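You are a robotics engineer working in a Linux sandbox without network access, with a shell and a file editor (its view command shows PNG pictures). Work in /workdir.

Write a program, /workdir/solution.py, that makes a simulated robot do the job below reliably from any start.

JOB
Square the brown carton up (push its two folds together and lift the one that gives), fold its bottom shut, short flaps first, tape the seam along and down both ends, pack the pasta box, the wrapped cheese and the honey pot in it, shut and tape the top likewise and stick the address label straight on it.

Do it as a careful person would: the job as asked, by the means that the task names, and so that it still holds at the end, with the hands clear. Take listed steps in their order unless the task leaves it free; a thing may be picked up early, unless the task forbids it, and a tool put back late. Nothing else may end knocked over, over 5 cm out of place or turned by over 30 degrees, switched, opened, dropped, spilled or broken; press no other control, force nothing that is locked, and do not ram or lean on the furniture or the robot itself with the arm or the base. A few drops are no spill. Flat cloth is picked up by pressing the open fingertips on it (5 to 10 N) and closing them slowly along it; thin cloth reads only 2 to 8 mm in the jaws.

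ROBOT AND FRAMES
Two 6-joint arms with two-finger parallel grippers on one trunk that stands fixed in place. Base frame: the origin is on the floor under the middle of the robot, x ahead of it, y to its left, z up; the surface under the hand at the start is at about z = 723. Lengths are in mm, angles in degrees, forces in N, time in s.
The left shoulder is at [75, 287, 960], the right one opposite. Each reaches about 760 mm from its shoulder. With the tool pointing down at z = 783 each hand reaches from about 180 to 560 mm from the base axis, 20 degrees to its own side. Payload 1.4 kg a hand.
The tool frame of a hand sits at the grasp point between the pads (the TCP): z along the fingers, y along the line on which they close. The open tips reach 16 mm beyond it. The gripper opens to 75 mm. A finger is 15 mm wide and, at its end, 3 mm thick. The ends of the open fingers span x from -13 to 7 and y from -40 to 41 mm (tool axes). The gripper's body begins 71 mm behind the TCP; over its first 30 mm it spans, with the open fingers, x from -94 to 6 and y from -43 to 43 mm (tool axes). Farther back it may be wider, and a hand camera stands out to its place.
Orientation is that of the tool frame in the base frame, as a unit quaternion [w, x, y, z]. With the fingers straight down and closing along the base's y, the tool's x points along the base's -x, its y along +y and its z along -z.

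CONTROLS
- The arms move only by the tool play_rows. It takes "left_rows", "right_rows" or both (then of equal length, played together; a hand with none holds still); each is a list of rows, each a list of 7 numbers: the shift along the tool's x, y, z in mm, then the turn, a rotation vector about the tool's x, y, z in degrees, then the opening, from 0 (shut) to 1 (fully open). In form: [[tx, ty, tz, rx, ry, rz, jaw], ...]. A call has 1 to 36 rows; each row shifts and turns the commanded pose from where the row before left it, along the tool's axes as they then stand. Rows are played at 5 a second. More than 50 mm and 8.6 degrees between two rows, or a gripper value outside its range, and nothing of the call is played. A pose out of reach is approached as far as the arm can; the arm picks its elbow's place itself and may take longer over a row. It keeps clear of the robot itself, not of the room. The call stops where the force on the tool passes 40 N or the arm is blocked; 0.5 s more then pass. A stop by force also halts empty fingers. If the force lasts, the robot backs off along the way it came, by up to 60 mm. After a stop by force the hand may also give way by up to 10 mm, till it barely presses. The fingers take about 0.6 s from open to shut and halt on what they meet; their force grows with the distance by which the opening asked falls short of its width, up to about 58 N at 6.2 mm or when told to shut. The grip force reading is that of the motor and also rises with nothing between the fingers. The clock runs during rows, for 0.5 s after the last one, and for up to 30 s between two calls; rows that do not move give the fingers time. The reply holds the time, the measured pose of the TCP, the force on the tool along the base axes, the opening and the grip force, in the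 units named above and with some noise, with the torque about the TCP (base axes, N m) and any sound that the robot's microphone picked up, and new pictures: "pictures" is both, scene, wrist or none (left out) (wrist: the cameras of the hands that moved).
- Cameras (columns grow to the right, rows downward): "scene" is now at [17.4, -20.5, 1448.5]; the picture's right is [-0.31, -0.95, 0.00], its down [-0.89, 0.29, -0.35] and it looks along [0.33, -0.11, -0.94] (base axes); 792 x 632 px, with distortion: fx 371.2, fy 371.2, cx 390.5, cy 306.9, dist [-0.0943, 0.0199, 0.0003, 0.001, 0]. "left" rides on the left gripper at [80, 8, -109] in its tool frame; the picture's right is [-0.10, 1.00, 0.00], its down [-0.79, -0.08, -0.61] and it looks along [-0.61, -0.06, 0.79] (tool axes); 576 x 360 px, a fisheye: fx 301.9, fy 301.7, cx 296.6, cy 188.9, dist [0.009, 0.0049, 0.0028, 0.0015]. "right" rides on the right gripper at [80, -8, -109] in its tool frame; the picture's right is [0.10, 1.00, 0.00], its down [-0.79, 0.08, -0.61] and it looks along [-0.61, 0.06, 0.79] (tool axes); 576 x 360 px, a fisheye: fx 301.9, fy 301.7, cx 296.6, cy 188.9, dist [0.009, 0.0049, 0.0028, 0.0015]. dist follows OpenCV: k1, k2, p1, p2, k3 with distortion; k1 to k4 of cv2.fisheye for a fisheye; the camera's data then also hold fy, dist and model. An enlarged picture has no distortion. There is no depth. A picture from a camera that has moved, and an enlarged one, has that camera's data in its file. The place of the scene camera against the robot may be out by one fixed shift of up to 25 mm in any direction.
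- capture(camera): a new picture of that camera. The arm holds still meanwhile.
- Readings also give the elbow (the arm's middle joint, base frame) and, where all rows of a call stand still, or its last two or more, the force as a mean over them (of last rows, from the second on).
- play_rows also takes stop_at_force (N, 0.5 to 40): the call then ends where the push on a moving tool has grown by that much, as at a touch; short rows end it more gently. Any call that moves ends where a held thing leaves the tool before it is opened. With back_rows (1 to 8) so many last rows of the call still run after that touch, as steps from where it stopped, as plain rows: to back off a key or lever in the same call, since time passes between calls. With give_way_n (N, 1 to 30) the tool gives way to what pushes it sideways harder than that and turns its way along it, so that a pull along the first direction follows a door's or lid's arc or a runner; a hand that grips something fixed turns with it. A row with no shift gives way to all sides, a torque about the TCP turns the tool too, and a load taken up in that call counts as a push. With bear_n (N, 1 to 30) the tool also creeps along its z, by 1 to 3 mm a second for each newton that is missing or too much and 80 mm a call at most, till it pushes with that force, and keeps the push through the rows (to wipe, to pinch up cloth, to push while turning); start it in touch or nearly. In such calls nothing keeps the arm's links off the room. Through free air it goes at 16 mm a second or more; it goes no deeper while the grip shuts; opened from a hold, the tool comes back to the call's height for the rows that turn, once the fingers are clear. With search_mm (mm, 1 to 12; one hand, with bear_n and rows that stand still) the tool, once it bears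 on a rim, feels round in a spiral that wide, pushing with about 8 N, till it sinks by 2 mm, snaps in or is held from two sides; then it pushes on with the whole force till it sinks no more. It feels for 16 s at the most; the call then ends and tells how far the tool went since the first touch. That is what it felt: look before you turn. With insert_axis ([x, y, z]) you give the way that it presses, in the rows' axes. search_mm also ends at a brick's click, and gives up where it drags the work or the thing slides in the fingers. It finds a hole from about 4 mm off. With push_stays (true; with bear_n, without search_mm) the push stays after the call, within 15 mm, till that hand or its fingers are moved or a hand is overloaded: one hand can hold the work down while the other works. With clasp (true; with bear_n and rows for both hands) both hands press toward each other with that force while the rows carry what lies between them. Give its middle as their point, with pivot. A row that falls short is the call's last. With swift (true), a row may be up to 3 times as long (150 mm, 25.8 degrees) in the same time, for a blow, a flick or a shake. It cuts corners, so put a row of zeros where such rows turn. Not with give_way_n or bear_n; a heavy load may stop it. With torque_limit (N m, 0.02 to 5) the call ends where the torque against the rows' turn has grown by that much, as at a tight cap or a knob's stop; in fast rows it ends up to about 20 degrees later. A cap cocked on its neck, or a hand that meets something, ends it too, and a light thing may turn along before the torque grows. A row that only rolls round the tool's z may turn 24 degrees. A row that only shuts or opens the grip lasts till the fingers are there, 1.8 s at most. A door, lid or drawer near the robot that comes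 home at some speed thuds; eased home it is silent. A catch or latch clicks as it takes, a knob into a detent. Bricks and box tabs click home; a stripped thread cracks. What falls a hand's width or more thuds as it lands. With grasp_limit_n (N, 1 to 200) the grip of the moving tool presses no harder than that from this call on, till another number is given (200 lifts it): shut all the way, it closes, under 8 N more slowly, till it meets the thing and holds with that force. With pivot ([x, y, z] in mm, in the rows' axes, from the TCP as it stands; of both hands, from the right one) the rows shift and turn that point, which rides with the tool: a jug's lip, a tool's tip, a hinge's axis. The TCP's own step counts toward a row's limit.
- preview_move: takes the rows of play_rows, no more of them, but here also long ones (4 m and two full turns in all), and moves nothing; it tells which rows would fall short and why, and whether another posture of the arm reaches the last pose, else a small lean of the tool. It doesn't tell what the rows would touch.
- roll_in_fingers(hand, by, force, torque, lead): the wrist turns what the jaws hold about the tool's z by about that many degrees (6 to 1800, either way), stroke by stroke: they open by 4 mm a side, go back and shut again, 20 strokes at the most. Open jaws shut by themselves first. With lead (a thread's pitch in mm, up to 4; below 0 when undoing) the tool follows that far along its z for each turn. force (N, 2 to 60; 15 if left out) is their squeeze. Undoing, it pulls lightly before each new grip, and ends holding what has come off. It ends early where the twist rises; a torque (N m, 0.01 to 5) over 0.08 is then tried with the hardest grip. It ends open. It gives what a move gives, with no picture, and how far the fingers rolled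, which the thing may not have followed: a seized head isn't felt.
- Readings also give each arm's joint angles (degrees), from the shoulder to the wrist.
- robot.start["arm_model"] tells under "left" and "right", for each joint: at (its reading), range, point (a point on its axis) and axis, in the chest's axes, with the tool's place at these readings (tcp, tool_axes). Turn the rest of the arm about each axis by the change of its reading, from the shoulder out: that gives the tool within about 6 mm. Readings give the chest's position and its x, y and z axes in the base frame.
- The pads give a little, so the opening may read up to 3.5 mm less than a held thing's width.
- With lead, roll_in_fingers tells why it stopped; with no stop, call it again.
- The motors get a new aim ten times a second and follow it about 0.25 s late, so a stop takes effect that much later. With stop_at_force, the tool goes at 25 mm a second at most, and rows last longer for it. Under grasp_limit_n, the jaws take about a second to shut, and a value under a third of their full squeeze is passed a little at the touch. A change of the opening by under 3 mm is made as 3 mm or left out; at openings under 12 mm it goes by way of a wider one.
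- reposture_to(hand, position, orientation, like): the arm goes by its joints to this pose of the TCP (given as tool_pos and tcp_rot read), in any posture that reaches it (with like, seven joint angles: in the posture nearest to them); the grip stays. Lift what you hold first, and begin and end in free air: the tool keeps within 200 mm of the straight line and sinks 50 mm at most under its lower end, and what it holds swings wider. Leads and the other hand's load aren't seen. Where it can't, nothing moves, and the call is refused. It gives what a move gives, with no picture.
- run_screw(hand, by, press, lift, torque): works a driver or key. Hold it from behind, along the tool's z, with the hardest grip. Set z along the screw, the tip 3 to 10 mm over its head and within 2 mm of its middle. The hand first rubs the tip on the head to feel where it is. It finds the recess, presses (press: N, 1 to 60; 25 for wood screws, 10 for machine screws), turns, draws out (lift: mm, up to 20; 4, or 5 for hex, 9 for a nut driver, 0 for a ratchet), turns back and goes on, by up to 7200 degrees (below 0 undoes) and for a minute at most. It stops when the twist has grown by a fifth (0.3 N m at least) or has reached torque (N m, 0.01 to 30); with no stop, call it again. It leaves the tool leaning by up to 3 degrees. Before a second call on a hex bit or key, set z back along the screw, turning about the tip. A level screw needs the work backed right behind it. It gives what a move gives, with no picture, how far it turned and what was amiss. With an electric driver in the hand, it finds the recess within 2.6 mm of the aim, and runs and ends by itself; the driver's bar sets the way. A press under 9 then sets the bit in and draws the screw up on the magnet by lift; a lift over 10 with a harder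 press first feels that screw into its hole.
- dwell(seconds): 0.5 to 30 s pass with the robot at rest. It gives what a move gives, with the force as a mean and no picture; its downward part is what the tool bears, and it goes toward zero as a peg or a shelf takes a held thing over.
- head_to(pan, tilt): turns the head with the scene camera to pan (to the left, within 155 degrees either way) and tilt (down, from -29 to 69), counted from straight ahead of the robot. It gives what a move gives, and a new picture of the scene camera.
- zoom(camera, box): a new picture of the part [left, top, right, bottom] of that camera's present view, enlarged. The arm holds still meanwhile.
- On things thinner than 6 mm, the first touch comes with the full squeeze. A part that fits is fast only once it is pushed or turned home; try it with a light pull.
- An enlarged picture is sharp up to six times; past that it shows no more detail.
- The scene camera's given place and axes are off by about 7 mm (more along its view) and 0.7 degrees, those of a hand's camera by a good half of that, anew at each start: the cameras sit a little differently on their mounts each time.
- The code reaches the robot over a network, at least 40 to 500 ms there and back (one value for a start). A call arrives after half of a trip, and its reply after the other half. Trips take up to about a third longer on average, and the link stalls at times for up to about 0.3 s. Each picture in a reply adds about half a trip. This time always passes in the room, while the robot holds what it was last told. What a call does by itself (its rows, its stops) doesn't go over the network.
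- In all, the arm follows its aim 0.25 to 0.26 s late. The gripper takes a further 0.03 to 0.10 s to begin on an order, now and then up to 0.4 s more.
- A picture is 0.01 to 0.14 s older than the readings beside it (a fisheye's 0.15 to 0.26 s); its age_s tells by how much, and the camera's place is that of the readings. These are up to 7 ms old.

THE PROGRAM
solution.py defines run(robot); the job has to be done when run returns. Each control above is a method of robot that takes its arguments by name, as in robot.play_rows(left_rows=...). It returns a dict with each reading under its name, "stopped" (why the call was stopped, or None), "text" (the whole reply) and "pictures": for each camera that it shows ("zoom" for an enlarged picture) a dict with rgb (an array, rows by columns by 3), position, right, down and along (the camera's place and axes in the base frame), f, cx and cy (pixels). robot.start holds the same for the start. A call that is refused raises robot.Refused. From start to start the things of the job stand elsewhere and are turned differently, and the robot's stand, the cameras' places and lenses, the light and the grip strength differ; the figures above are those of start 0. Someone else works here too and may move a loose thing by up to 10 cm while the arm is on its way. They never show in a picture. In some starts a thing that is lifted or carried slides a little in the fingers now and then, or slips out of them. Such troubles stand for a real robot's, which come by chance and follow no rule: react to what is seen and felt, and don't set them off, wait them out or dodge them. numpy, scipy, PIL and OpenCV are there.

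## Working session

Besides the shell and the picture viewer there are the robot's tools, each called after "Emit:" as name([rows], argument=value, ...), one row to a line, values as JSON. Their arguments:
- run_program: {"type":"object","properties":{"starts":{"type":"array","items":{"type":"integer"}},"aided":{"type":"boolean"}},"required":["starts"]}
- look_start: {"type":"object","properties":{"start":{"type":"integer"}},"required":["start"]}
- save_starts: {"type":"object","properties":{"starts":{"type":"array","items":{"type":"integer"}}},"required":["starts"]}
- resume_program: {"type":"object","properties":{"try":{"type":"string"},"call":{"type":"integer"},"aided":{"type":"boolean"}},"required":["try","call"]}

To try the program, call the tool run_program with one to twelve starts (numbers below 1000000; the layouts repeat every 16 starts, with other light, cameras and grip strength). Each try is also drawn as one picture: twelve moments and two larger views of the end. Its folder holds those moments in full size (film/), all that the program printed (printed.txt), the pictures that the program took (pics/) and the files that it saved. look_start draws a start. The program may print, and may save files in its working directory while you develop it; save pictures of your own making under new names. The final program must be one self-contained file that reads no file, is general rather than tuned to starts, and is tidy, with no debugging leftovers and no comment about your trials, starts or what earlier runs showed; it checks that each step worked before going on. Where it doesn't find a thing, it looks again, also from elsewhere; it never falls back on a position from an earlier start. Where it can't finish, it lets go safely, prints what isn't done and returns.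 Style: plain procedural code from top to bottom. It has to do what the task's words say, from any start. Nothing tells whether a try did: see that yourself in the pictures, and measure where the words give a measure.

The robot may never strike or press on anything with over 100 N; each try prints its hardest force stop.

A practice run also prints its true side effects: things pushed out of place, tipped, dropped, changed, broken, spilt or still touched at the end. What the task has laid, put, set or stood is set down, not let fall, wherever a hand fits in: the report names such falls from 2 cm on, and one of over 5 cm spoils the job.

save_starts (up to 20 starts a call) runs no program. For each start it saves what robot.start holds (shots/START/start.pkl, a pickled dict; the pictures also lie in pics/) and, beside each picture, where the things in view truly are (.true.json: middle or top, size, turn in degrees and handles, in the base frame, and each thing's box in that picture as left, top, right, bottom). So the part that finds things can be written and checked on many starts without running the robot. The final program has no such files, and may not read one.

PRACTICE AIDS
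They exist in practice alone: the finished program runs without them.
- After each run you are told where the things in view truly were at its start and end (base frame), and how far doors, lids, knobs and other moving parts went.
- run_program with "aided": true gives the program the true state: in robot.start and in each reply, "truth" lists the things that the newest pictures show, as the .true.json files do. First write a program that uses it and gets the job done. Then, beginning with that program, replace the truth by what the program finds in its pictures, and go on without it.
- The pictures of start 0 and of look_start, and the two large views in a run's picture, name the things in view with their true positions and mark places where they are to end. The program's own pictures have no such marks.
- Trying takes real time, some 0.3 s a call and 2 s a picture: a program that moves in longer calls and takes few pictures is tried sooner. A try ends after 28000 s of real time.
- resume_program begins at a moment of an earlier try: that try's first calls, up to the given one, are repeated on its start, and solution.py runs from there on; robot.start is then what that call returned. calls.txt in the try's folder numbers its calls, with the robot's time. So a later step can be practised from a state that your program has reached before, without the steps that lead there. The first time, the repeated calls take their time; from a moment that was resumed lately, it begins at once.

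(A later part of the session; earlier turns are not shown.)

```bash
cd /workdir && cat src/a_geometry.py src/b_motion.py
```

```text
"""Squares up, shuts, tapes, packs and labels a carton with two arms.

Lengths are in mm, angles in degrees and forces in N. All places are in the frame in which the
scene camera and both arms are brought to agree at the start; it lies close to the base frame.
"""
import contextlib
import itertools
import re

import cv2
import numpy as np
from scipy.optimize import least_squares
from scipy.spatial.transform import Rotation

X, Y, Z = np.eye(3)
SIDE = {"left": 1, "right": -1}
OTHER = {"left": "right", "right": "left"}
TABLE_Z, MAT_Z = 720.0, 723.0


class Trouble(Exception):
    """A step did not go as it should."""


class Slip(Trouble):
    """A held thing has left the fingers."""


# ---------------------------------------------------------------- geometry

def vec(*values):
    return np.array(values, float)


def norm(v):
    return np.linalg.norm(v, axis=-1)


def unit(v):
    return v / norm(v)


def sin(angle):
    return np.sin(np.radians(angle))


def cos(angle):
    return np.cos(np.radians(angle))


def heading(v):
    return np.degrees(np.arctan2(v[1], v[0]))


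def wrapped(angle, period=360):
    return (angle + period / 2) % period - period / 2


def turn(vector):
    """The rotation matrix of a rotation vector."""
    return cv2.Rodrigues(np.radians(vector))[0]


def turn_of(matrix):
    """The rotation vector of a rotation matrix."""
    return np.degrees(Rotation.from_matrix(matrix).as_rotvec())


def frame(z, y):
    """Axes with the given z, and with y as near as it can be to the given one."""
    z = unit(z)
    y = unit(y - z * (z @ y))
    return np.column_stack([np.cross(y, z), y, z])


def pointing(hand, pitch=0, roll=0, spin=0, yaw=0):
    """Tool axes: from straight down, pitched ahead, rolled to the middle and spun about the fingers."""
    s = SIDE[hand]
    return turn(Z * yaw) @ turn(-X * s * roll) @ turn(-Y * pitch) @ frame(-Z, Y) @ turn(-Z * s * spin)


def block(low, high):
    """An upright solid between two corners. A solid is its middle, its axes and its half sizes."""
    low, high = vec(*low), vec(*high)
    return (low + high) / 2, np.eye(3), (high - low) / 2


def gap_to_solids(balls, solids):
    middle, axes, half = (np.array(part) for part in zip(*solids))
    beyond = np.abs((balls[None, :, :3] - middle[:, None]) @ axes) - half[:, None]
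    return (norm(np.maximum(beyond, 0)) + np.minimum(beyond.max(2), 0) - balls[:, 3]).min()


def gap_to_balls(a, b):
    return (norm(a[:, None, :3] - b[None, :, :3]) - a[:, None, 3] - b[None, :, 3]).min()


def carried(balls, place, axes):
    """Balls (x, y, z, radius) that are given in a frame of their own, set at its place."""
    return np.column_stack([place + balls[:, :3] @ axes.T, balls[:, 3]])


# ---------------------------------------------------------------- the arms

LOWEST = vec(-148, -88, 2, -88, 2, -118)
HIGHEST = vec(173, 118, 175, 88, 178, 118)
STIFFNESS = vec(300, 200, 210, 12.5, 12.9, 9.7)  # N m per radian
ROOT = {hand: vec(60, 300 * s, 960) for hand, s in SIDE.items()}
SHOULDER, UPPER_ARM, FOREARM, WRIST, BEND = 20.0, 264.0, 252.2, 74.0, 13.76
WRIST_TO_TCP = vec(44, 0, 166.6)
TCP, TIP = vec(0, 0, 0), vec(-1, 0, 16)
JAW_SPAN = 75.0
HEAD = block((-120, -110, 0), (110, 110, 1550))
OWN_BODY = [block((-200, -445, 0), (160, 445, 862))] + [block((0, y - 62, 0), (122, y + 62, 1010)) for y in (-300, 300)]


def chain(hand, q):
    """For joint angles q: the TCP, the tool's axes, a point on each joint's axis, and these axes."""
    s = SIDE[hand]
    out = vec(cos(q[0]), -s * sin(q[0]), 0)
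    across = vec(-out[1], out[0], 0)
    pitch = q[1] + q[2] + q[3]
    upper, fore, last, fifth = (sin(a) * out + cos(a) * Z for a in (q[1], q[1] + q[2] - BEND, pitch, pitch - 90))
    shoulder = ROOT[hand] + SHOULDER * out
    elbow = shoulder + UPPER_ARM * upper
    knuckle = elbow + FOREARM * fore
    wrist = knuckle + WRIST * last
    z = sin(q[4]) * last - s * cos(q[4]) * across
    side = sin(q[4]) * across + s * cos(q[4]) * last
    axes = np.column_stack([-fifth * cos(q[5]) - s * side * sin(q[5]), side * cos(q[5]) - s * fifth * sin(q[5]), z])
    points = np.array([ROOT[hand], shoulder, elbow, knuckle, wrist, wrist])
    return wrist + axes @ WRIST_TO_TCP, axes, points, np.array([-s * Z, across, across, across, s * fifth, -s * z])


def joints_for(hand, place, axes):
    """The joint angles, elbow up, for a pose of the TCP."""
    s = SIDE[hand]
    wrist = place - axes @ WRIST_TO_TCP - ROOT[hand]
    bearing = heading(wrist)
    out = vec(cos(bearing), sin(bearing), 0)
    z = axes[:, 2]
    pitch = wrapped(heading((z[2], z @ out)) - 135) + 135
    fifth = sin(pitch) * Z - cos(pitch) * out
    ahead, up = norm(wrist[:2]) - SHOULDER - WRIST * sin(pitch), wrist[2] - WRIST * cos(pitch)
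    stretch = (ahead ** 2 + up ** 2 - UPPER_ARM ** 2 - FOREARM ** 2) / (2 * UPPER_ARM * FOREARM)
    elbow = np.degrees(np.arccos(np.clip(stretch, -1, 1)))
    shoulder = heading((up, ahead)) - heading((UPPER_ARM + FOREARM * cos(elbow), FOREARM * sin(elbow)))
    swing = np.degrees(np.arcsin(np.clip(z[1] * out[0] - z[0] * out[1], -1, 1)))
    spin = heading((-fifth @ axes[:, 0], fifth @ axes[:, 1]))
    return vec(-s * bearing, shoulder, elbow + BEND, pitch - shoulder - elbow - BEND, 90 + s * swing, -s * spin)


def levers(hand, q, at):
    """How far the tool's point `at` goes for a radian of each joint."""
    place, axes, points, joint_axes = chain(hand, q)
    return np.cross(joint_axes, place + axes @ at - points)


def spare(hand, q):
    """About how many degrees are left to the joints' limits, to full stretch and to the robot's own body."""
    place, axes, points, _ = chain(hand, q)
    balls = np.vstack([carried(hand_balls(hand, 40), place, axes), np.column_stack([points[3:5], (45, 36)])])
    ahead = (points[4] - points[0]) @ unit(points[1] - points[0])
    return min((q - LOWEST).min(), (HIGHEST - q).min(), q[2] - BEND - 12, q[1] + 45, ahead / 4 - 10, gap_to_solids(balls, OWN_BODY) / 2 - 2)


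def hand_balls(hand, jaw):
    """Balls that fill the hand, in its own frame; the first three are its camera."""
    s = SIDE[hand]
    balls = [(85, 8 * s, -122, 22), (45, 4 * s, -128, 8), (10, 2 * s, -130, 8), (-44, 0, -135, 31), (-78, 0, -110, 18)]
    balls += [(x, y, -86, 20) for x in (-76, -44, -12) for y in (-25, 25)]
    balls += [(x, y, -77, 8) for x in (-88, -58, -28, 0) for y in (-37, 37)]
    finger = ((-1, 1, 10, 6), (-4, 3, -4, 8), (-4, 6, -22, 10), (-22, 6, -28, 10), (-6, 10, -44, 13),
              (-36, 10, -46, 13), (-6, 13, -62, 14), (-42, 13, -64, 14), (-80, 13, -66, 14))
    return np.array(balls + [(x, k * (jaw / 2 + y), z, r) for x, y, z, r in finger for k in (-1, 1)], float)


def arm_balls(hand, q):
    """Balls that fill the arm's links."""
    _, _, points, axes = chain(hand, q)
    _, shoulder, elbow, knuckle, wrist, _ = points
    fifth = SIDE[hand] * axes[4]
    bulge = elbow + 60 * turn(axes[1] * (q[1] + q[2] - 90)) @ Z
    balls = [(*p, 42) for p in np.linspace(shoulder, elbow, 6)[1:]] + [(*p, 36) for p in np.linspace(bulge, knuckle, 7)]
    return np.array(balls + [(*knuckle, 45), (*(knuckle + wrist) / 2 + 35 * fifth, 38), (*wrist + 50 * fifth, 38), (*wrist, 36)])


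# ---------------------------------------------------------------- moving

LINK = {"robot": None, "reading": None, "heard": []}
WORLD = {"scene": (np.eye(3), np.zeros(3)), "mat": vec(420, 0, MAT_Z), "carton": None, "things": {}, "homes": {}, "placed": [], "fallen": set(),
         "pan": None, "laid": np.inf}
ARM = {hand: {} for hand in SIDE}
MOST_LEAD = 108.0


def call(name, **arguments):
    """Uses one of the robot's controls, and keeps its readings and what it heard."""
    try:
        reply = getattr(LINK["robot"], name)(**arguments)
    except LINK["robot"].Refused as refusal:
        raise Trouble(f"{name} was refused: {refusal}")
    if "left_tool_pos" in reply:
        LINK["reading"] = reply
    for line in reply["text"].splitlines():
        if line.startswith("heard:"):
            LINK["heard"] += [sound.strip() for sound in line[6:].split(",")]
    return reply


def read_pose(hand):
    w, x, y, z = LINK["reading"][hand + "_tcp_rot"]
    return vec(*LINK["reading"][hand + "_tool_pos"]), Rotation.from_quat([x, y, z, w]).as_matrix()


def read_joints(hand):
    return joints_for(hand, *read_pose(hand))


def read_gap(hand):
    return LINK["reading"][hand + "_finger_gap"]


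def true_pose(hand, q, errors=None):
    """Where the tool is when the joints read q. Errors: six of the joints, then shift and tilt of the root."""
    errors = ARM[hand]["errors"] if errors is None else errors
    place, axes = chain(hand, q + errors[:6])[:2]
    tilt = turn(vec(*errors[9:11], 0))
    return ROOT[hand] + errors[6:9] + tilt @ (place - ROOT[hand]), tilt @ axes


def pose_of(hand):
    return true_pose(hand, read_joints(hand))


def where(hand, at=TIP):
    place, axes = pose_of(hand)
    return place + axes @ at


def way(place, axes, jaw=None, at=TIP, push=np.zeros(3)):
    """A way point: the tool's point `at` is at the place and pushes with a force; the jaws' gap is in mm."""
    return {"place": place, "axes": axes, "jaw": jaw, "at": at, "push": push}


def shifted(point, shift=np.zeros(3), **changes):
    return {**point, "place": point["place"] + shift, **changes}


def aim(hand, shift=np.zeros(3), **changes):
    """The way point that the hand was last sent to, with changes."""
    return shifted(ARM[hand]["aim"], shift, **changes)


def joints_at(hand, point):
    """What the joints read at a way point."""
    errors = ARM[hand]["errors"]
    untilt = turn(vec(*errors[9:11], 0)).T
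    place = point["place"] - point["axes"] @ point["at"] - ROOT[hand] - errors[6:9]
    return joints_for(hand, ROOT[hand] + untilt @ place, untilt @ point["axes"]) - errors[:6]


def way_at(hand, q, jaw, at=TIP):
    place, axes = true_pose(hand, q)
    return way(place + axes @ at, axes, jaw, at)


def led_joints(hand, point):
    """The joint angles that bring the soft arm to a way point: they lead by what each joint bears, as far as the robot allows."""
    q, load = joints_at(hand, point), ARM[hand]["load"]
    torque = levers(hand, q, point["at"]) @ point["push"]
    if load:
        torque += levers(hand, q, load["middle"]) @ Z * load["weight"]
    give = torque / 1000 / STIFFNESS
    return q + np.degrees(give) * MOST_LEAD / max(norm(give @ levers(hand, q, TCP)), MOST_LEAD)


def command_for(hand, point):
    """The joint angles to ask for; where the wrist is at a limit, the point keeps its place and the tool leans."""
    wanted = led_joints(hand, point) + ARM[hand]["trim"]
    q = np.clip(wanted, LOWEST + 0.7, HIGHEST - 0.7)
    lever = levers(hand, q, point["at"])
    q[:3] += np.linalg.lstsq(lever[:3].T, (wanted - q) @ lever, rcond=0.05)[0]
    return q


def take_over(hand):
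    """Goes on from where the hand is, as the robot does at the start and after a stop."""
    arm = ARM[hand]
    arm.update(sent=read_pose(hand), aim=way_at(hand, read_joints(hand), arm["aim"]["jaw"], arm["aim"]["at"]), adrift=True)


def fall_short(hand, mm, deg):
    """Goes on from the nearest pose in reach, as the robot does; it lies by so much from the pose asked for."""
    place, axes = ARM[hand]["sent"]
    near_place, near_axes = chain(hand, read_joints(hand) + command_for(hand, aim(hand)) - joints_at(hand, aim(hand)))[:2]
    ARM[hand].update(sent=(place + mm * unit(near_place - place), axes @ turn(deg * unit(turn_of(axes.T @ near_axes)))), adrift=True)


def fall_in(hand):
    """Rows are relative, so after a stop the robot's aim is known only roughly. This sets it anew, where the robot allows."""
    place, axes = ARM[hand]["sent"]
    with contextlib.suppress(Trouble):
        call("reposture_to", hand=hand, position=place.tolist(), orientation=np.roll(Rotation.from_matrix(axes).as_quat(), 1).tolist(),
             like=LINK["reading"][hand + "_joint angles"])
        ARM[hand]["adrift"] = False


def rows_for(paths):
    """Rows for lists of way points. Each comes with the number of its point and the poses that it asks for."""
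    poses = {hand: ARM[hand]["sent"] for hand in paths}
    for index, points in enumerate(zip(*paths.values())):
        goals = {hand: chain(hand, command_for(hand, point))[:2] for hand, point in zip(paths, points)}
        steps = {hand: (goals[hand][0] - place, turn_of(axes.T @ goals[hand][1])) for hand, (place, axes) in poses.items()}
        parts = int(max(max(norm(shift) / 48, norm(twist) / 8.3) for shift, twist in steps.values())) + 1
        for _ in range(parts):
            row = {}
            for (hand, (shift, twist)), point in zip(steps.items(), points):
                place, axes = poses[hand]
                row[hand] = [*map(float, axes.T @ shift / parts), *map(float, twist / parts), float(np.clip(point["jaw"] / JAW_SPAN, 0, 1))]
                poses = {**poses, hand: (place + shift / parts, axes @ turn(twist / parts))}
            yield row, index, poses


def play(paths, rest=0, **options):
    """Plays lists of way points, one a row, for one hand or both, and waits for `rest` seconds.

    It passes over a point that is just out of reach, and goes on if a thing has only shifted in the fingers.
    """
    paths = {hand: points + points[-1:] * round(5 * rest) for hand, points in paths.items()}
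    while all(paths.values()):
        rows = list(itertools.islice(rows_for(paths), 36))
        reply = call("play_rows", **{hand + "_rows": [row[hand] for row, _, _ in rows] for hand in paths}, **options)
        loose = re.search(r"row (\d+) \((left|right) hand\): the held thing left", reply["text"])
        short = re.findall(r"(left|right) hand out of reach, [^:]*: row (\d+) .*?short by ([\d.]+) mm and ([\d.]+)", reply["text"])
        _, done, poses = rows[min(int(loose[1] if loose else short[0][1] if short else 36), len(rows)) - 1]
        for hand in paths:
            ARM[hand].update(sent=poses[hand], aim=paths[hand][done])
            if reply["stopped"]:
                take_over(hand)
        for hand, _, mm, deg in [] if reply["stopped"] else short:
            fall_short(hand, float(mm), float(deg))
        if loose:
            wait(1.5)
            if read_gap(loose[2]) < 0.3:
                raise Slip(f"the {loose[2]} hand has lost its hold")
        elif reply["stopped"] or any(float(one[2]) > 20 for one in short):
            raise Trouble(reply["stopped"] or "a pose was out of reach")
        for hand in paths:
            ARM[hand]["aim"] = paths[hand][done]
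        passed = not loose and bool(short or len(rows) < 36)
        paths = {hand: points[done + passed:] for hand, points in paths.items()}


def move(paths, mm=20, deg=5, **options):
    """Moves one hand or both straight through their way points, by at most mm and deg a row."""
    last = {hand: ARM[hand]["aim"] for hand in paths}
    fine = {hand: [] for hand in paths}
    for together in zip(*paths.values()):
        legs = {}
        for hand, b in zip(paths, together):
            a = last[hand]
            a = shifted(a, a["axes"] @ (b["at"] - a["at"]), at=b["at"])
            last[hand] = b = {**b, "jaw": a["jaw"] if b["jaw"] is None else b["jaw"]}
            legs[hand] = a, b, turn_of(a["axes"].T @ b["axes"])
        count = max(max((norm(b["place"] - a["place"]) + 2 * norm(b["push"] - a["push"])) / mm, norm(twist) / deg)
                    for a, b, twist in legs.values())
        for t in np.linspace(0, 1, int(count + 2 - 1e-6) if count > 1 else 2)[1:]:
            for hand, (a, b, twist) in legs.items():
                blend = {key: a[key] + (b[key] - a[key]) * t for key in ("place", "jaw", "push")}
                fine[hand].append({**b, **blend, "axes": a["axes"] @ turn(twist * t)})
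    play(fine, **options)


def wait(seconds):
    while seconds > 0:
        call("dwell", seconds=float(np.clip(seconds, 0.5, 30)))
        seconds -= 30


def lag(hand):
    """How far a hand is from its aim."""
    return where(hand, aim(hand)["at"]) - aim(hand)["place"]


def settle(*hands, within=1.0):
    """Brings free hands to their aim: what the joints fall short by is added to the command."""
    for _ in range(4):
        if all(norm(lag(hand)) < within for hand in hands):
            return
        for hand in hands:
            short = joints_at(hand, aim(hand)) - read_joints(hand)
            ARM[hand]["trim"] = np.clip(ARM[hand]["trim"] + 0.8 * short, -6, 6)
        play({hand: [aim(hand)] for hand in hands}, rest=0.6)


def body_balls(hand, q, jaw, loaded=True):
    """Balls that fill the hand, what it holds and the arm."""
    own = [hand_balls(hand, jaw)] + ([ARM[hand]["load"]["balls"]] if loaded and ARM[hand]["load"] else [])
    return np.vstack([carried(np.vstack(own), *true_pose(hand, q)), arm_balls(hand, q)])


def surroundings(but=None):
    """The things beside the mat as solids; whatever stands behind the mat counts as one wall that leans back."""
    x, y, _ = WORLD["mat"]
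    solids = [block((near + back, -700, 0), (1200, left, top)) for back, top in ((0, 850), (30, 1000))
              for near, left in ((max(x + 180, 605), min(y, x - 410) + 10), (x + 180, y - 100))]
    return solids + [solid for name, thing in WORLD["things"].items() if name != but for solid in thing["solids"]]


def carton_solids():
    return list(boards(WORLD["carton"]).values()) if WORLD["carton"] else []


def obstacles():
    """All that a hand on its way keeps clear of. Till the things are found, the table counts as higher."""
    table = block((WORLD["mat"][0] - 185, -700, 0), (1200, 900, MAT_Z if WORLD["things"] else 800))
    return [table, HEAD] + surroundings() + carton_solids()


def ease(hand, points, solids=None):
    """How well the way points suit an arm: its spare degrees, or half its room (mm) if that is less."""
    least = np.inf
    for point in points:
        least = min(least, spare(hand, led_joints(hand, point)))
        if solids and least > -10:
            least = min(least, gap_to_solids(body_balls(hand, joints_at(hand, point), point["jaw"] or 0), solids) / 2)
    return least


def choose(choices, worth, enough=7):
    """The first of the choices that is worth enough, or else the best."""
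    best, most = None, -np.inf
    for choice in choices:
        value = worth(choice)
        if value > most:
            best, most = choice, value
        if most >= enough:
            break
    return best, most


def room_for(hand, jaw):
    """A function that tells how much room (mm) the arm has at given joint angles."""
    solids, other = obstacles(), OTHER[hand]
    other_arm = body_balls(other, read_joints(other), read_gap(other))

    def room(q):
        balls = body_balls(hand, q, jaw)
        return min(gap_to_solids(balls, solids), gap_to_balls(balls, other_arm) - 15, 20 + 4 * spare(hand, q))
    return room


def route(hand, corners, pace):
    """Joint angles, one set a row, that ease from corner to corner."""
    path = []
    for a, b in zip(corners, corners[1:]):
        poses = [chain(hand, q)[:2] for q in np.linspace(a, b, 5)]
        length = sum(max(norm(p1 - p0) / 36, norm(turn_of(r0.T @ r1)) / 6.5) for (p0, r0), (p1, r1) in zip(poses, poses[1:]))
        t = np.linspace(0, 1, int(1.25 * length / pace) + 3)[1:]
        path += list(a + np.outer(t - 0.3 * np.sin(2 * np.pi * t) / (2 * np.pi), b - a))
    return path


def travel(hand, point, rest=0.6):
    """Takes a hand through free air to a way point, round whatever stands between."""
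    jaw = aim(hand)["jaw"] if point["jaw"] is None else point["jaw"]
    start, end = (np.clip(joints_at(hand, p), LOWEST, HIGHEST) for p in (aim(hand), point))
    room = room_for(hand, max(jaw, read_gap(hand)))
    ends = [(chain(hand, q)[0], room(q)) for q in (start, end)]
    load = ARM[hand]["load"]

    def lack(q):
        place, axes = chain(hand, q)[:2]
        wanted = min(22, *(there - 3 + 0.15 * norm(place - end_place) for end_place, there in ends))
        lean = np.degrees(np.arccos(np.clip(axes[2] @ load["up"], -1, 1))) - 40 if load and "up" in load else 0
        return max(wanted - room(q), lean)

    dice = np.random.default_rng(0)
    best, least = None, np.inf
    for attempt in range(600):
        stops = np.linspace(start, end, 2 + (attempt > 0) + (attempt > 150))
        stops[1:-1] += dice.normal(size=stops[1:-1].shape) * min(6 + attempt / 5, 30)
        path = route(hand, stops, 0.65 if load else 1)
        worst = 0
        for k in dice.permutation(len(path)):
            worst = max(worst, lack(path[k]))
            if worst >= least:
                break
        if worst < least:
            best, least = path, worst
        if least <= 0:
            break
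    if least > 15:
        raise Trouble(f"the {hand} arm finds no way")
    ARM[hand]["trim"], middle = np.zeros(6), len(best) // 2
    path = [way_at(hand, q, jaw) for q in best[:-1]] + [{**point, "jaw": jaw}]
    if ARM[hand]["adrift"]:
        play({hand: path[:middle]})
        fall_in(hand)
        path = path[middle:]
    play({hand: path}, rest=rest)


def park(*hands):
    """Takes the hands out to the sides, clear of the scene camera's view."""
    for hand in hands or SIDE:
        point = way(vec(330, 520 * SIDE[hand], 1000), pointing(hand, 10, yaw=35 * SIDE[hand]))
        if norm(aim(hand)["place"] - point["place"]) > 60:
            travel(hand, point, rest=0)


def above(point, up):
    """A way point above another; close to the robot it lies a little ahead, too."""
    return shifted(point, up * Z + X * np.clip(380 - (point["place"] - point["axes"] @ point["at"])[0], 0, 25))


def put_back(hand):
    """Sets what a hand holds down where it was taken."""
    name, (origin, own) = ARM[hand]["load"]["name"], ARM[hand]["load"]["pose"]
    home = WORLD["homes"][name]
    lying = choose([way(home["place"] + ahead * X, home["axes"] @ own.T, 0, origin) for ahead in (0, 8, 16)], lambda point: ease(hand, [point]), -1)[0]
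    travel(hand, above(lying, 110))
    move({hand: [shifted(lying, 16 * Z)]}, mm=12, rest=0.6)
    if norm(lag(hand)) < 12:
        settle(hand, within=2)
    move({hand: [lying]}, mm=4)
    ARM[hand]["load"], WORLD["things"][name] = None, home
    WORLD["fallen"].discard(name)
    move({hand: [aim(hand)]}, rest=0.4)
    #D print('  down', off(hand), force(hand))
    move({hand: [aim(hand, jaw=min(read_gap(hand) + 33, JAW_SPAN))]}, rest=0.6)
    move({hand: [aim(hand, 50 * Z), above(aim(hand), 110)]}, mm=15)
```

```bash
cd /workdir && cat src/e_carton.py src/f_look.py
```

```text
# ---------------------------------------------------------------- the carton

LENGTH, WIDTH, HEIGHT, FLAP, BOARD, TAPE = 244.0, 164.0, 102.0, 80.5, 4.0, 48.0
FAR, NEAR, LEFT, RIGHT = range(4)
SHUT, AJAR = vec(92, 92, 90, 90), vec(92, 92, 52, 52)
ON_SIDE, ON_END = np.column_stack([Y, Z, X]), np.column_stack([-Z, Y, X])


def carton_at(place, axes, upper=(0, 0, 0, 0), lower=(0, 0, 0, 0), shear=0.0):
    """A carton that rests on the mat. Its own x runs along the seam and its z along the tube.

    Flaps are listed as far, near (the short ones), left and right; 0 is upright and 90 shut.
    """
    carton = {"middle": vec(*place[:2], 0), "axes": axes, "shear": shear, "upper": vec(*upper), "lower": vec(*lower)}
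    lowest = min(middle[2] - np.abs(own[2]) @ half for middle, own, half in boards(carton).values())
    carton["middle"][2] = MAT_Z - lowest
    return carton


def yaw_of(carton):
    """The heading of the seam; of a lying carton, that of the tube."""
    return heading(carton["axes"][:, 2 if is_lying(carton) else 0])


def is_lying(carton):
    return carton["axes"][2, 2] < 0.7


def is_shut(carton):
    return carton["upper"].min() > 85


def wall(carton, side):
    """A wall's middle, its inward normal, its direction and its half length."""
    along, across, _ = carton["axes"].T
    slant = sin(carton["shear"]) * along + cos(carton["shear"]) * across
    s = 1 if side in (FAR, LEFT) else -1
    if side in (FAR, NEAR):
        normal = cos(carton["shear"]) * along - sin(carton["shear"]) * across
        return carton["middle"] + s * LENGTH / 2 * along, -s * normal, slant, WIDTH / 2
    return carton["middle"] + s * WIDTH / 2 * slant, -s * across, along, LENGTH / 2


def hinge(carton, side, end=1):
    """The middle of a flap's crease; end is 1 for the upper flaps and -1 for the lower."""
    return wall(carton, side)[0] + end * carton["axes"][:, 2] * (HEIGHT / 2 - (4 if side in (FAR, NEAR) else 0))


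def boards(carton):
    """The walls and flaps as solids, under (side, 0) and (side, end)."""
    solids, up = {}, carton["axes"][:, 2]
    for side in range(4):
        middle, inward, along, half = wall(carton, side)
        solids[side, 0] = middle, np.column_stack([up, along, inward]), vec(HEIGHT / 2 - (4 if side in (FAR, NEAR) else 0), half, BOARD / 2)
        for end, angle in ((1, carton["upper"][side]), (-1, carton["lower"][side])):
            out, face = end * up * cos(angle) + inward * sin(angle), inward * cos(angle) - end * up * sin(angle)
            solids[side, end] = (hinge(carton, side, end) + out * FLAP / 2, np.column_stack([out, along, face]),
                                 vec(FLAP / 2, half - 5, BOARD / 2))
    return solids


# Edge points in a board's own axes, as parts of its half sizes, with the axis that each edge runs along.
FLAP_RIM = [(x, y, 0) for x in np.linspace(-0.7, 0.85, 7) for y in (-1, 1)]
FLAP_EDGES = {count: np.array(FLAP_RIM + [(1, y, 1) for y in np.linspace(-0.93, 0.93, count)]) for count in (15, 22)}
CREASE_EDGES = {count: np.array([(-1, y, 1) for y in np.linspace(-0.93, 0.93, count)]) for count in (15, 22)}
CORNER_EDGES = np.array([(x, y * 1.008, 0) for x in np.linspace(-0.85, 0.85, 9) for y in (-1, 1)])


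def board_edges(solid, marks):
    middle, axes, half = solid
    return middle + (marks[:, :2] * half[:2]) @ axes[:, :2].T, axes.T[marks[:, 2].astype(int)]


def shut_edges(carton, end):
    """The outline of a shut top or bottom, and the edges of the tape on the top as far as it is laid."""
    a, b, z = (LENGTH + BOARD) / 2, (WIDTH + BOARD) / 2, end * HEIGHT / 2
    edges = [((-a, s * b, z), (a, s * b, z)) for s in (-1, 1)] + [((s * a, -b, z - 3 * end), (s * a, b, z - 3 * end)) for s in (-1, 1)]
    if end == 1 and not is_lying(carton):
        edges += [((7 - a, s * 28, z + 2), (7 - a, s * 78, z + 2)) for s in (-1, 1)]
        edges += [((WORLD["laid"], s * TAPE / 2, z + 2.5), (a, s * TAPE / 2, z + 2.5)) for s in (-1, 1) if WORLD["laid"] < a]
    axes = np.column_stack([carton["axes"][:, 0], wall(carton, FAR)[2], carton["axes"][:, 2]])
    points, tangents = lines(edges, 10)
    return carton["middle"] + points @ axes.T, tangents @ axes.T


def carton_edges(carton, bent):
    """Edge points, tangents and solids of the carton. Only the creases listed as bent show as edges."""
    solids, shut = boards(carton), [end for end in (-1, 1) if ("shut", end) in bent]
    edges = [shut_edges(carton, end) for end in shut]
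    for (side, end), solid in solids.items():
        count = 15 if side in (FAR, NEAR) else 22
        if end and end not in shut:
            edges += [board_edges(solid, FLAP_EDGES[count])] + [board_edges(solid, CREASE_EDGES[count])] * ((side, end) in bent)
        if not end and side in (LEFT, RIGHT):
            edges.append(board_edges(solid, CORNER_EDGES))
    return np.vstack([e[0] for e in edges]), np.vstack([e[1] for e in edges]), list(solids.values())


def bent_creases(carton):
    ends = {1: carton["upper"], -1: carton["lower"]}
    return ([(side, end) for end in ends for side in range(4) if abs(ends[end][side]) > 25]
            + [("shut", end) for end in ends if ends[end].min() > 85])


def varied(carton, x, y, yaw=0, shear=0, upper=0):
    return carton_at(vec(x, y), turn(Z * yaw) @ carton["axes"], carton["upper"] + upper, carton["lower"], carton["shear"] + shear)


def moved(carton, place, axes):
    """The carton at another place, turned by the given axes."""
    return carton_at(place, axes @ carton["axes"], carton["upper"], carton["lower"], carton["shear"])


def best_flap_angle(picture, maps, carton, side, usual, leeway):
    """The angle at which an upper flap's edges are seen best; seen edge on, they cannot be told from its crease."""
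    marks, scores = FLAP_EDGES[15 if side in (FAR, NEAR) else 22], {}
    for angle in np.arange(usual - 2.5 * leeway, usual + 2.5 * leeway, 2.0):
        upper = carton["upper"].copy()
        upper[side] = angle
        solids = boards({**carton, "upper": upper})
        points, tangents = board_edges(solids[side, 1], marks)
        seen = in_view(picture, points, solids.values())
        clear = pixel_values(picture, maps, direction_of(normals_in(picture, points, tangents)[1]), points)
        middle, axes, _ = solids[side, 1]
        facing = min(1, 0.3 + 3 * abs(unit(middle - picture["eye"]) @ axes[:, 2]))
        scores[angle] = facing * (clear[seen] - 0.3).sum() - 0.7 * ((angle - usual) / leeway) ** 2
    return max(scores, key=scores.get)


def locate_carton(picture, guess, reach=30, swing=10, shear=0.3, flaps=4):
    """Fits the carton to a picture, from a guess; the other arguments tell how far that may be off."""
    flaps, bent, found = np.broadcast_to(flaps, 4) + 0.1, bent_creases(guess), []
    maps = edge_maps(picture, 2)
    yaws = np.arange(-(swing // 2.5), swing // 2.5 + 1) * 2.5
    for spot in search(picture, lambda *v: carton_edges(varied(guess, *v), bent), guess["middle"], reach, yaws, max(5, reach / 24), count=2):
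        values = vec(*spot, 0, 0, 0, 0, 0)
        for spread in (vec(5, 5, 2, shear, *np.minimum(flaps, 8)), vec(2, 2, 1, min(shear, 2), *np.minimum(flaps, 3))):
            result = fit(picture, lambda v: carton_edges(varied(guess, *v[:4], v[4:]), bent), values, spread, 60)
            values = result["values"]
            carton = varied(guess, *values[:4], values[4:])
            for side in np.flatnonzero((flaps > 5) & (spread[0] > 2)):
                carton["upper"][side] = best_flap_angle(picture, maps, carton, side, guess["upper"][side], flaps[side])
                values[4 + side] = carton["upper"][side] - guess["upper"][side]
        found.append({**carton, "share": result["share"], "count": result["count"]})
    return max(found, key=lambda carton: carton["share"])


# ---------------------------------------------------------------- finding things

# Where a thing is looked for first, from the middle of the mat, how far round there, and at which turns.
ZONES = {"pasta box": (vec(-30, 420, 0), vec(290, 240), np.arange(-90, 90, 6)),
         "wrapped cheese": (vec(-30, 420, 0), vec(290, 240), np.arange(-90, 90, 6)),
         "label": (vec(170, 330, 0), vec(200, 200), np.arange(-44, 45, 4)),
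         "honey pot": (vec(-50, -440, 0), vec(220, 200), np.zeros(1)),
         "tape gun": (vec(-90, -320, 0), vec(150, 150), np.arange(-45, 46, 3))}


def turn_head(pan):
    if WORLD["pan"] != pan:
        WORLD["pan"], WORLD["view"] = pan, picture_from(call("head_to", pan=pan, tilt=58)["pictures"]["scene"])


def locate_again(picture, name, thing, reach):
    turns = thing["yaw"] + np.arange(-6, 7, 3) if len(ZONES[name][2]) > 1 else [0]
    return locate(picture, name, thing["place"], reach, turns, 3, behind=carton_solids())


def close_picture(name, thing):
    points = placed(name, thing["place"], thing["axes"])[0]
    middle = (points.min(0) + points.max(0)) / 2
    return scene_picture(middle, norm(points - middle).max() + 60)


def find_thing(name):
    """Finds a thing with the scene camera. If in doubt, it looks farther round, with the head turned."""
    offset, reach, yaws = ZONES[name]
    middle, found = WORLD["mat"] + offset, []
    park()
    for pan, more in ((0, 0), (round(heading(middle) / 2), 100), (round(heading(middle)), 40)):
        turn_head(pan)
        rough = locate(scene_picture(middle, reach.max() + more + 110), name, middle, reach + more, yaws, 6)
        found.append(locate_again(close_picture(name, rough), name, rough, 9))
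        if likeness(found[-1]) > 0.8:
            break
    turn_head(0)
    thing = max(found, key=lambda one: likeness(one) + 0.1 * (one is found[0]))
    #D seen_thing(name, thing, len(found))
    if likeness(thing) < 0.55:
        raise Trouble(f"the {name} is not to be seen")
    WORLD["things"][name] = thing
    return thing


def confirmed(hand, name):
    """Looks at a thing with the camera of the hand over it; gives nothing if it may have been moved meanwhile.

    That camera judges best where the thing lies to its right or left, so only this is taken over.
    If it fails twice at one place, the scene camera has found the thing there twice and is right.
    """
    thing, picture = WORLD["things"][name], hand_picture(hand)
    now = locate(picture, name, thing["place"], 15, [thing["yaw"]], 3, behind=carton_solids())
    #D e = placed(name, now['place'], now['axes']); save(name, picture, e[0], e[2]); refresh(); seen_thing(name, now, 0); print('     shift', now['place'] - thing['place'])
    if likeness(now) > 0.48 and now["share"] > 0.4 and norm(now["place"] - thing["place"]) < 14:
        sideways = picture["axes"][:, 0] * (1, 1, 0)
        return {**thing, "place": thing["place"] + sideways * np.clip(sideways @ (now["place"] - thing["place"]), -7, 7)}
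    doubted, WORLD["doubted"] = WORLD.get("doubted", 0), thing["place"]
    return thing if norm(thing["place"] - doubted) < 4 else None


def survey():
    for name in ZONES:
        find_thing(name)


def look_at_flat(near):
    """The flat carton, looked for close to where it lay and, if it is not there, farther round."""
    for reach, swing, step in ((12, 6, 4), (130, 45, 7)):
        flat = locate(scene_picture(near["place"], 270 + reach), "flat carton", near["place"], reach,
                      near["yaw"] + np.arange(-swing, swing + 1, 3), step, MAT_Z)
        #D print('  flat', flat['place'][:2], flat['yaw'], '%.2f %.2f' % (flat['share'], flat['colour']), flat['count'])
        if flat["share"] > 0.55:
            return flat
    raise Trouble("the flat carton is not to be seen")


def flipped(carton, place, yaw):
    """The carton standing with its other end up."""
    return carton_at(place, turn(Z * yaw), carton["lower"], carton["upper"], -carton["shear"])


def all_poses(carton):
    """The carton on each of its faces, at headings all round."""
    place, ends = carton["middle"], sorted((carton["upper"], carton["lower"]), key=sum, reverse=True)
    standing = [carton_at(place, turn(Z * yaw), *order) for order in (ends, ends[::-1]) for yaw in range(-25, 111, 45)]
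    return standing + [carton_at(place, turn(Z * yaw) @ axes, *ends) for axes in (ON_SIDE, ON_END) for yaw in range(-135, 181, 45)]


def credit(picture, carton):
    """How well a fitted carton suits the picture: its edges are met, and the mat does not show where its boards are."""
    points = np.array([middle + axes @ (half * (i, j, 0)) for middle, axes, half in boards(carton).values() for i in (-0.5, 0.5) for j in (-0.5, 0.5)])
    return carton["share"] * min(1, np.mean(redness(picture, points) > WORLD["least red"]) / 0.7)


def look_at_carton(guess=None, shear=2, flaps=5, or_else=(), anyhow=False):
    """Parks the hands and finds the carton; shear and flaps tell how far the guess may be off in these.

    It may also be as in one of the guesses `or_else`, and with `anyhow` it may have tumbled into any pose.
    """
    def best(picture, guesses, reach, swing):
        found = [locate_carton(picture, one, reach, swing, shear, flaps) for one in guesses]
        return max(({**carton, "share": credit(picture, carton)} for carton in found), key=lambda carton: carton["share"])

    guess = WORLD["carton"] = guess or WORLD["carton"]
    park()
    picture = scene_picture(guess["middle"], 290)
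    near, far = best(picture, [guess], 30, 10), best(picture, [guess, *or_else], 120, 25)
    carton = far if far["share"] > near["share"] + 0.04 * (norm(near["middle"] - guess["middle"]) < 25) else near
    if carton["share"] < 0.5:
        poses = all_poses(guess) if anyhow else [moved(guess, guess["middle"], turn(Z * yaw)) for yaw in (0, -45, 45)]
        rough = best(scene_picture(guess["middle"], 480), poses, 240, 25)
        picture = scene_picture(rough["middle"], 290)
        far = best(picture, [rough], 10, 5)
        carton = far if far["share"] > carton["share"] + 0.04 else carton
    #D seen_carton(picture, guess, carton, near, far, shear, flaps)
    if carton["share"] < 0.38:
        raise Trouble("the carton is not as it should be")
    WORLD["carton"] = carton
    return carton


def look_at_top():
    """Finds the carton with its flaps folded; they may lie shut or stand ajar."""
    return look_at_carton({**WORLD["carton"], "upper": SHUT}, flaps=0, or_else=[{**WORLD["carton"], "upper": AJAR}])


def track_carton(guess):
    """Finds the carton close to a guess with the hands where they are; if they hide it, the guess stands."""
    now = locate_carton(scene_picture(guess["middle"], 290), guess, 20, 5, 0.3, 0)
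    #D print('  track', '%.2f' % now['share'], now['count'], now['middle'] - guess['middle'], yaw_of(now) - yaw_of(guess), '|', now['middle'].round(), round(yaw_of(now)), true_carton())
    WORLD["carton"] = now if now["count"] > 60 and now["share"] > 0.4 else guess
    return WORLD["carton"]


def check_place():
    """Makes sure that the carton has not left its place since it was found; the hands stay where they are."""
    carton = WORLD["carton"]
    picture = scene_picture(carton["middle"], 290)
    now = locate_carton(picture, carton, 5, 0, 0.3, 2)
    #D print('  still', '%.2f' % now['share'], now['count'], now['middle'] - carton['middle'])
    if now["count"] > 50 and (now["share"] < 0.6 * carton["share"] or norm(now["middle"] - carton["middle"]) > 9):
        WORLD["carton"] = locate_carton(picture, carton, 120, 25, 0.3, 2)
        raise Trouble("the carton is no longer where it was found")
```

```bash
cd /workdir && cat src/h_turn.py src/k_flip.py src/y_run.py
```

```text
# ---------------------------------------------------------------- turning the carton

PINCH = vec(3, 0, 16)


def flap_grip(hand, carton, flap, offset, slant):
    """A pinch on a flap, in the carton's own frame. The fingers come slanting from the hand's side, their roots clear of its edge."""
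    middle, own, half = boards(carton)[flap]
    out, along, _ = own.T
    inward = along * np.sign(-SIDE[hand] * along[1])
    axes = frame(inward * sin(slant) - out * cos(slant), np.cross(out, inward))
    place = middle + out * (half[0] - np.clip(86 * cos(slant) - 13, 19, 28)) + inward * offset
    return carton["axes"].T @ (place - carton["middle"]), carton["axes"].T @ axes


def gripping(carton, grip, up=0, jaw=0):
    return way(carton["middle"] + carton["axes"] @ grip[0] + Z * up, carton["axes"] @ grip[1], jaw, PINCH)


def drawn_back(point, distance, up=0, **changes):
    return shifted(point, Z * up - point["axes"][:, 2] * distance, **changes)


def camera_room(hand, carton, point):
    """How far the hand's camera stays from the carton."""
    camera = carried(hand_balls(hand, 0)[:3], point["place"] - point["axes"] @ point["at"], point["axes"])
    return gap_to_solids(camera, boards(carton).values())


def tumble_ways(carton, flap, place, yaw, hand, offset, slant, dip):
    """Way points for standing a lying carton on its far end: to reach its flap, to pinch it, to carry it and to leave it."""
    grip, middle = flap_grip(hand, carton, flap, offset, slant), carton["middle"]
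    old_yaw = heading(boards(carton)[flap][1][:, 0]) + 180
    ahead, across = turn(Z * old_yaw)[:, :2].T
    edge = vec(*middle[:2], MAT_Z) + ahead * max(ahead @ (m - middle) + np.abs(ahead @ a) @ half for m, a, half in boards(carton).values())

    def tilted(angle):
        return moved(carton, edge + turn(across * angle) @ (middle - edge), turn(across * angle))

    dipped = gripping(tilted(dip), grip)["axes"]
    pinch = [{**gripping(tilted(dip * part), grip, jaw=jaw), "axes": dipped} for part, jaw in ((0, 50), (0.5, 20), (0.7, 0))]
    poses = [moved(carton, tilted(dip)["middle"] + (place - tilted(dip)["middle"]) * min(1, 1.3 * t),
                   turn(Z * wrapped(yaw - old_yaw) * t) @ turn(across * (dip + (90 - dip) * t))) for t in np.linspace(0, 1, 6)]
    carry, end = [gripping(pose, grip, 30) for pose in poses], gripping(poses[-1], grip)
    leave = [{**end, "jaw": 30}, drawn_back(end, 25, 40, jaw=30), drawn_back(end, 60, 45, jaw=30)]
    return [drawn_back(pinch[0], 75), pinch[0]], pinch[1:], carry + [end], leave


def plan_tumble(carton, flap, place, yaw):
    """The hand and the way points that suit a tumble best; nothing if the flap is out of reach."""
    def worth(choice):
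        ways = sum(tumble_ways(carton, flap, place, yaw, *choice), [])
        held = gripping(carton, flap_grip(choice[0], carton, flap, *choice[1:3]))
        return min(ease(choice[0], ways, surroundings()), camera_room(choice[0], carton, held))

    edge, leans = boards(carton)[flap][2][1] - 117, ((60, 15), (60, 25), (65, 15), (65, 25), (60, 35), (65, 35), (70, 25), (70, 35))
    choice, value = choose([(hand, offset - edge, slant, dip) for slant, dip in leans for offset in (-10, -35, -60) for hand in SIDE], worth, 3.5)
    #D print('  tumble', choice, round(value))
    return (choice[0], *tumble_ways(carton, flap, place, yaw, *choice)) if value >= 0 else None


def tumble(hand, reach, pinch, carry, leave):
    """Takes the lying carton by the flap at its upper near edge and stands it on its far end."""
    travel(hand, reach[0])
    check_place()
    settle(hand, within=2)
    move({hand: reach[1:]}, mm=12)
    move({hand: pinch}, mm=6, deg=3, grasp_limit_n=30, rest=0.6)
    #D tell('pinch', read_gap(hand), off(hand)); shot('pinch', where(hand), 130)
    if not 0.8 < read_gap(hand) < 9:
        move({hand: pinch[::-1] + reach[::-1]}, mm=8)
        raise Trouble("the carton's flap is not caught")
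    move({hand: carry[:-1]}, mm=15, deg=4, rest=0.6)
    settle(hand, within=3)
    #D tell('carried', read_gap(hand), off(hand))
    move({hand: carry[-1:]}, mm=5, rest=0.4)
    move({hand: leave[:1]}, rest=0.6)
    move({hand: leave[1:]}, mm=15)


def stand_on_far_end(place, yaw):
    """Stands the lying carton up, with its seam at the heading if that can be done in one go."""
    carton = WORLD["carton"]
    side = max(range(4), key=lambda side: wall(carton, side)[0][2])
    across = 90 * (side in (LEFT, RIGHT))
    yaw = yaw if abs(yaw - across) < 30 else across
    plan = plan_tumble(carton, (side, -1), place, yaw - across)
    if plan:
        tumble(*plan)
        look_at_carton(flipped(carton, place, yaw), shear=4, or_else=[carton], anyhow=True)
    elif across and abs(yaw_of(carton)) < 35:
        lean_tube(carry_tube(take_tube(carton)), 96)
    else:
        raise Trouble("the carton's flap is out of reach")


def true_up():
    """Twists the standing carton square by its short flaps."""
    def holding(hand, pitch, shear, up, jaw):
        middle, own, half = boards(carton)[FAR if hand == "left" else NEAR, 1]
        return way(middle + own[:, 0] * (half[0] - 28) + Z * up, pointing(hand, pitch, yaw=yaw_of(carton) - 90 - shear), jaw, PINCH)

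    def move_both(*steps, **options):
        move({hand: [holding(hand, pitch, *step) for step in steps] for hand in SIDE}, **options)

    beyond = 0
    for _ in range(4):
        carton = WORLD["carton"]
        shear = carton["shear"]
        if abs(shear) < 2.5 or carton["upper"].max() > 25:
            return
        beyond -= 0.5 * shear
        pitch = choose((14, 20, 26, 32), lambda pitch: min(ease(hand, [holding(hand, pitch, shear, 55, 40)]) for hand in SIDE), 4)[0]
        for hand in SIDE:
            travel(hand, holding(hand, pitch, shear, 55, 40), rest=0)
        check_place()
        settle(*SIDE, within=2)
        move_both((shear, 0, 40), mm=12, rest=0.4)
        move_both((shear, 0, 0), grasp_limit_n=30, rest=0.8)
        move_both((shear, 7, 0), (beyond, 7, 0), mm=4, deg=2, rest=3)
        #D tell('twist', beyond, read_gap('left'), read_gap('right'), off('left'), off('right'))
        move_both((0, 7, 0), (0, 0, 0), mm=4, deg=2, rest=0.4)
        move_both((0, 0, 30), rest=0.6)
        move_both((0, 55, 30), mm=14)
        look_at_carton({**carton, "shear": shear / 2}, shear=4)


def swing_round(place, yaw):
    """Lifts the standing carton by a long flap and sets it down at a place, with its seam at a heading."""
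    carton = WORLD["carton"]
    poses = [moved(carton, carton["middle"] + (place - carton["middle"]) * t, turn(Z * 1.04 * (yaw - yaw_of(carton)) * t)) for t in np.linspace(0, 1, 6)]

    def ways(offset, slant):
        grip = flap_grip("right", carton, (RIGHT, 1), offset, slant)
        first, last = gripping(carton, grip, jaw=40), gripping(poses[-1], grip, jaw=30)
        return [drawn_back(first, 50, 35), first], [gripping(pose, grip, 20) for pose in poses], [last, drawn_back(last, 50, 45)]

    choice, value = choose([(offset, slant) for slant in (60, 50, 40) for offset in (-10, -35)], lambda c: ease("right", sum(ways(*c), [])))
    #D print('  swing', choice, round(value))
    reach, carry, leave = ways(*choice)
    travel("right", reach[0])
    check_place()
    settle("right", within=2)
    move({"right": reach[1:]}, mm=14)
    move({"right": [aim("right", jaw=0)]}, grasp_limit_n=30, rest=0.6)
    #D tell('pinch', read_gap('right'), off('right'))
    if 0.8 < read_gap("right") < 9:
        move({"right": carry}, mm=15, deg=4, rest=0.6)
        settle("right", within=2)
        move({"right": [{**leave[0], "jaw": 0}]}, mm=5, rest=0.4)
        WORLD["carton"] = poses[-1]
    move({"right": [aim("right", jaw=30)]}, rest=0.6)
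    move({"right": [drawn_back(aim("right"), 50, 45)]}, mm=15)
    look_at_carton(or_else=[carton], anyhow=True)


# ---------------------------------------------------------------- turning the carton over

def fork_ways(grip, yaw, pitch, squeeze=0, out=0):
    """Both open hands on the carton's long walls, each with the tip of its outer finger; grip lies between these tips."""
    ways = {}
    for hand, s in SIDE.items():
        outward, axes = s * turn(Z * yaw) @ Y, turn(Z * yaw) @ turn(-Y * pitch) @ pointing(hand, 0, 30)
        ways[hand] = way(grip + outward * ((WIDTH + BOARD) / 2 + out), axes, JAW_SPAN, vec(0, s * JAW_SPAN / 2, 16), -squeeze * outward)
    return ways


def move_forks(*steps, **options):
    move({hand: [fork_ways(*step)[hand] for step in steps] for hand in SIDE}, **options)


def stand_on_end(carton):
    """Lifts the carton by its near end, so that it swings down between the fingertips, and sets it on its far end."""
    yaw, seam = yaw_of(carton), carton["axes"][:, 0]
    grip = carton["middle"] - 95 * seam
    end = moved(carton, vec(510, np.clip(grip[1], -20, 40)), turn(Y * 90) @ turn(-Z * yaw))
    down = end["middle"] + 95 * Z
    for hand, point in fork_ways(grip - 30 * seam + 95 * Z, yaw, 45, 0, 45).items():
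        travel(hand, point, rest=0)
    check_place()
    move_forks((grip - 15 * seam + 30 * Z, yaw, 58, 0, 26), (grip, yaw, 62, 0, 22), (grip, yaw, 62, 0, 8), mm=14, rest=0.6)
    settle(*SIDE, within=2)
    move_forks((grip, yaw, 62, 12), mm=6, rest=0.4)
    #D tell('fork', off('left'), off('right'))
    arc = [down + vec(reach - 131, 0, np.sqrt(255 ** 2 - reach ** 2) - 219) for reach in (15, 50, 80, 105, 131)]
    move_forks((arc[0] + 18 * Z, yaw, 45, 12), (arc[0] + 18 * Z, 0, 12, 12), mm=10, deg=3, rest=0.6)
    #D tell('air', off('left'), off('right'))
    move_forks(*[(place, 0, 15, 12) for place in arc], mm=7, rest=0.4)
    #D tell('down', off('left'), off('right'))
    move_forks((down, 0, 15), (down, 0, 15, 0, 20), mm=6)
    move_forks((down + vec(-15, 0, 55), 0, 23, 0, 25), (down + vec(-80, 0, 75), 0, 25, 0, 110))
    return end


def set_upright(place, yaw, leeway=1.0):
    """Brings the carton, however it lies, to stand at a place with its open end up and its seam at a heading."""
    for _ in range(8):
        carton = WORLD["carton"]
        if is_lying(carton):
            stand_on_far_end(place, yaw)
        elif is_shut(carton):
            look_at_carton(stand_on_end(carton), flaps=1, or_else=[carton], anyhow=True)
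        elif norm((carton["middle"] - place)[:2]) > 12 * leeway or abs(yaw_of(carton) - yaw) > 3.5 * leeway:
            swing_round(place, yaw)
            leeway *= 1.25
        else:
            return
    raise Trouble("the carton does not get to its place")


def taping_spot():
    """The place and heading at which the carton is shut: there the arm can hold the tape gun nearly upright at its far end."""
    x, y, _ = WORLD["mat"]
    place = vec(np.clip(x - 88, 406, 422), np.clip(y + 45, -25, 30), 0)
    return place, 13.5 + place[1] / 12


def stand_up():
    """Stands the carton up, bottom uppermost, with a short flap toward each hand."""
    x, y, _ = WORLD["mat"]
    set_upright(vec(np.clip(x - 50, 420, 440), np.clip(0, y - 80, y + 80), 0), 90, 3.5)


def turn_over():
    """Turns the carton from its open flaps onto its taped bottom, by way of its far end."""
    set_upright(*taping_spot())
# ---------------------------------------------------------------- the job

STEPS = (("measuring the arms", calibrate), ("finding the things", survey), ("squaring the carton up", square_up),
         ("standing it up", stand_up), ("folding its bottom shut", fold_bottom), ("taping its bottom", tape_seam),
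         ("turning it over", turn_over), ("packing it", pack), ("folding its top shut", fold_top), ("taping its top", tape_seam),
         ("sticking the label on", stick_label))


def back_off(hand):
    """Ends a hand's push, lets go of a flap, and takes the hand up."""
    arm = ARM[hand]
    if arm["load"] and arm["load"]["weight"] and read_gap(hand) < 12:
        WORLD["fallen"].add(arm["load"]["name"])
        arm["load"] = None
    jaw = 0 if arm["load"] else read_gap(hand) + 15 * (read_gap(hand) > 0.8)
    arm["trim"], here = np.zeros(6), way_at(hand, read_joints(hand), jaw)
    play({hand: [here]}, rest=0.8)
    if here["place"][2] < 960:
        lifts = [drawn_back(here, back, up) for up in (100, 60, 25) for back in (15, 50)]
        move({hand: [choose(lifts, lambda lift: ease(hand, [lift]), 1)[0]]}, mm=12)


def let_go():
    """Frees both hands after some trouble, and sets down what they hold."""
    for action, hand in itertools.product((back_off, put_back, park), ("right", "left")):
        if action is not put_back or ARM[hand]["load"] and ARM[hand]["load"]["weight"]:
            try:
                action(hand)
            except Trouble as trouble:
                print(f"Trouble while letting go: {trouble}.")


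def look_again():
    """Finds the carton after some trouble, whatever has become of it."""
    carton = WORLD["carton"]
    if carton and is_lying(carton) and max(*carton["upper"], *carton["lower"]) < 45:
        hold = hold_at(base_of(carton), yaw_of(carton))
        look_at_carton(shear=8, flaps=3, or_else=[lying_tube(hold, angle) for angle in range(4, 110, 12)], anyhow=True)
    elif carton and is_shut(carton) and not is_lying(carton):
        tops = [{**carton, "upper": upper} for upper in ((SHUT, AJAR) if WORLD["laid"] < np.inf else (AJAR, SHUT))]
        look_at_carton(tops[0], flaps=0, or_else=tops[1:], anyhow=True)
    elif carton:
        look_at_carton(shear=8, flaps=0 if is_shut(carton) else 20, anyhow=True)


def carry_out(what, step):
    """Does a step of the job, and takes it up again after trouble; tells whether it got done."""
    for attempt in range(5):
        try:
            if attempt:
                look_again()
            step()
            return True
        except Trouble as trouble:
            #D troubled(step, trouble)
            print(f"Trouble while {what}: {trouble}.")
            let_go()
    return False


def begin(robot):
    LINK.update(robot=robot, reading=robot.start)
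    for hand in SIDE:
        ARM[hand].update(errors=USUAL_ERRORS, trim=np.zeros(6), load=None, aim={"jaw": JAW_SPAN, "at": TIP})
        take_over(hand)


def run(robot):
    begin(robot)
    for number, (what, step) in enumerate(STEPS):
        if not carry_out(what, step):
            print("Not done: " + ", ".join(what for what, _ in STEPS[number:]) + ".")
            return
    print("The carton is packed, taped and labelled.")
```

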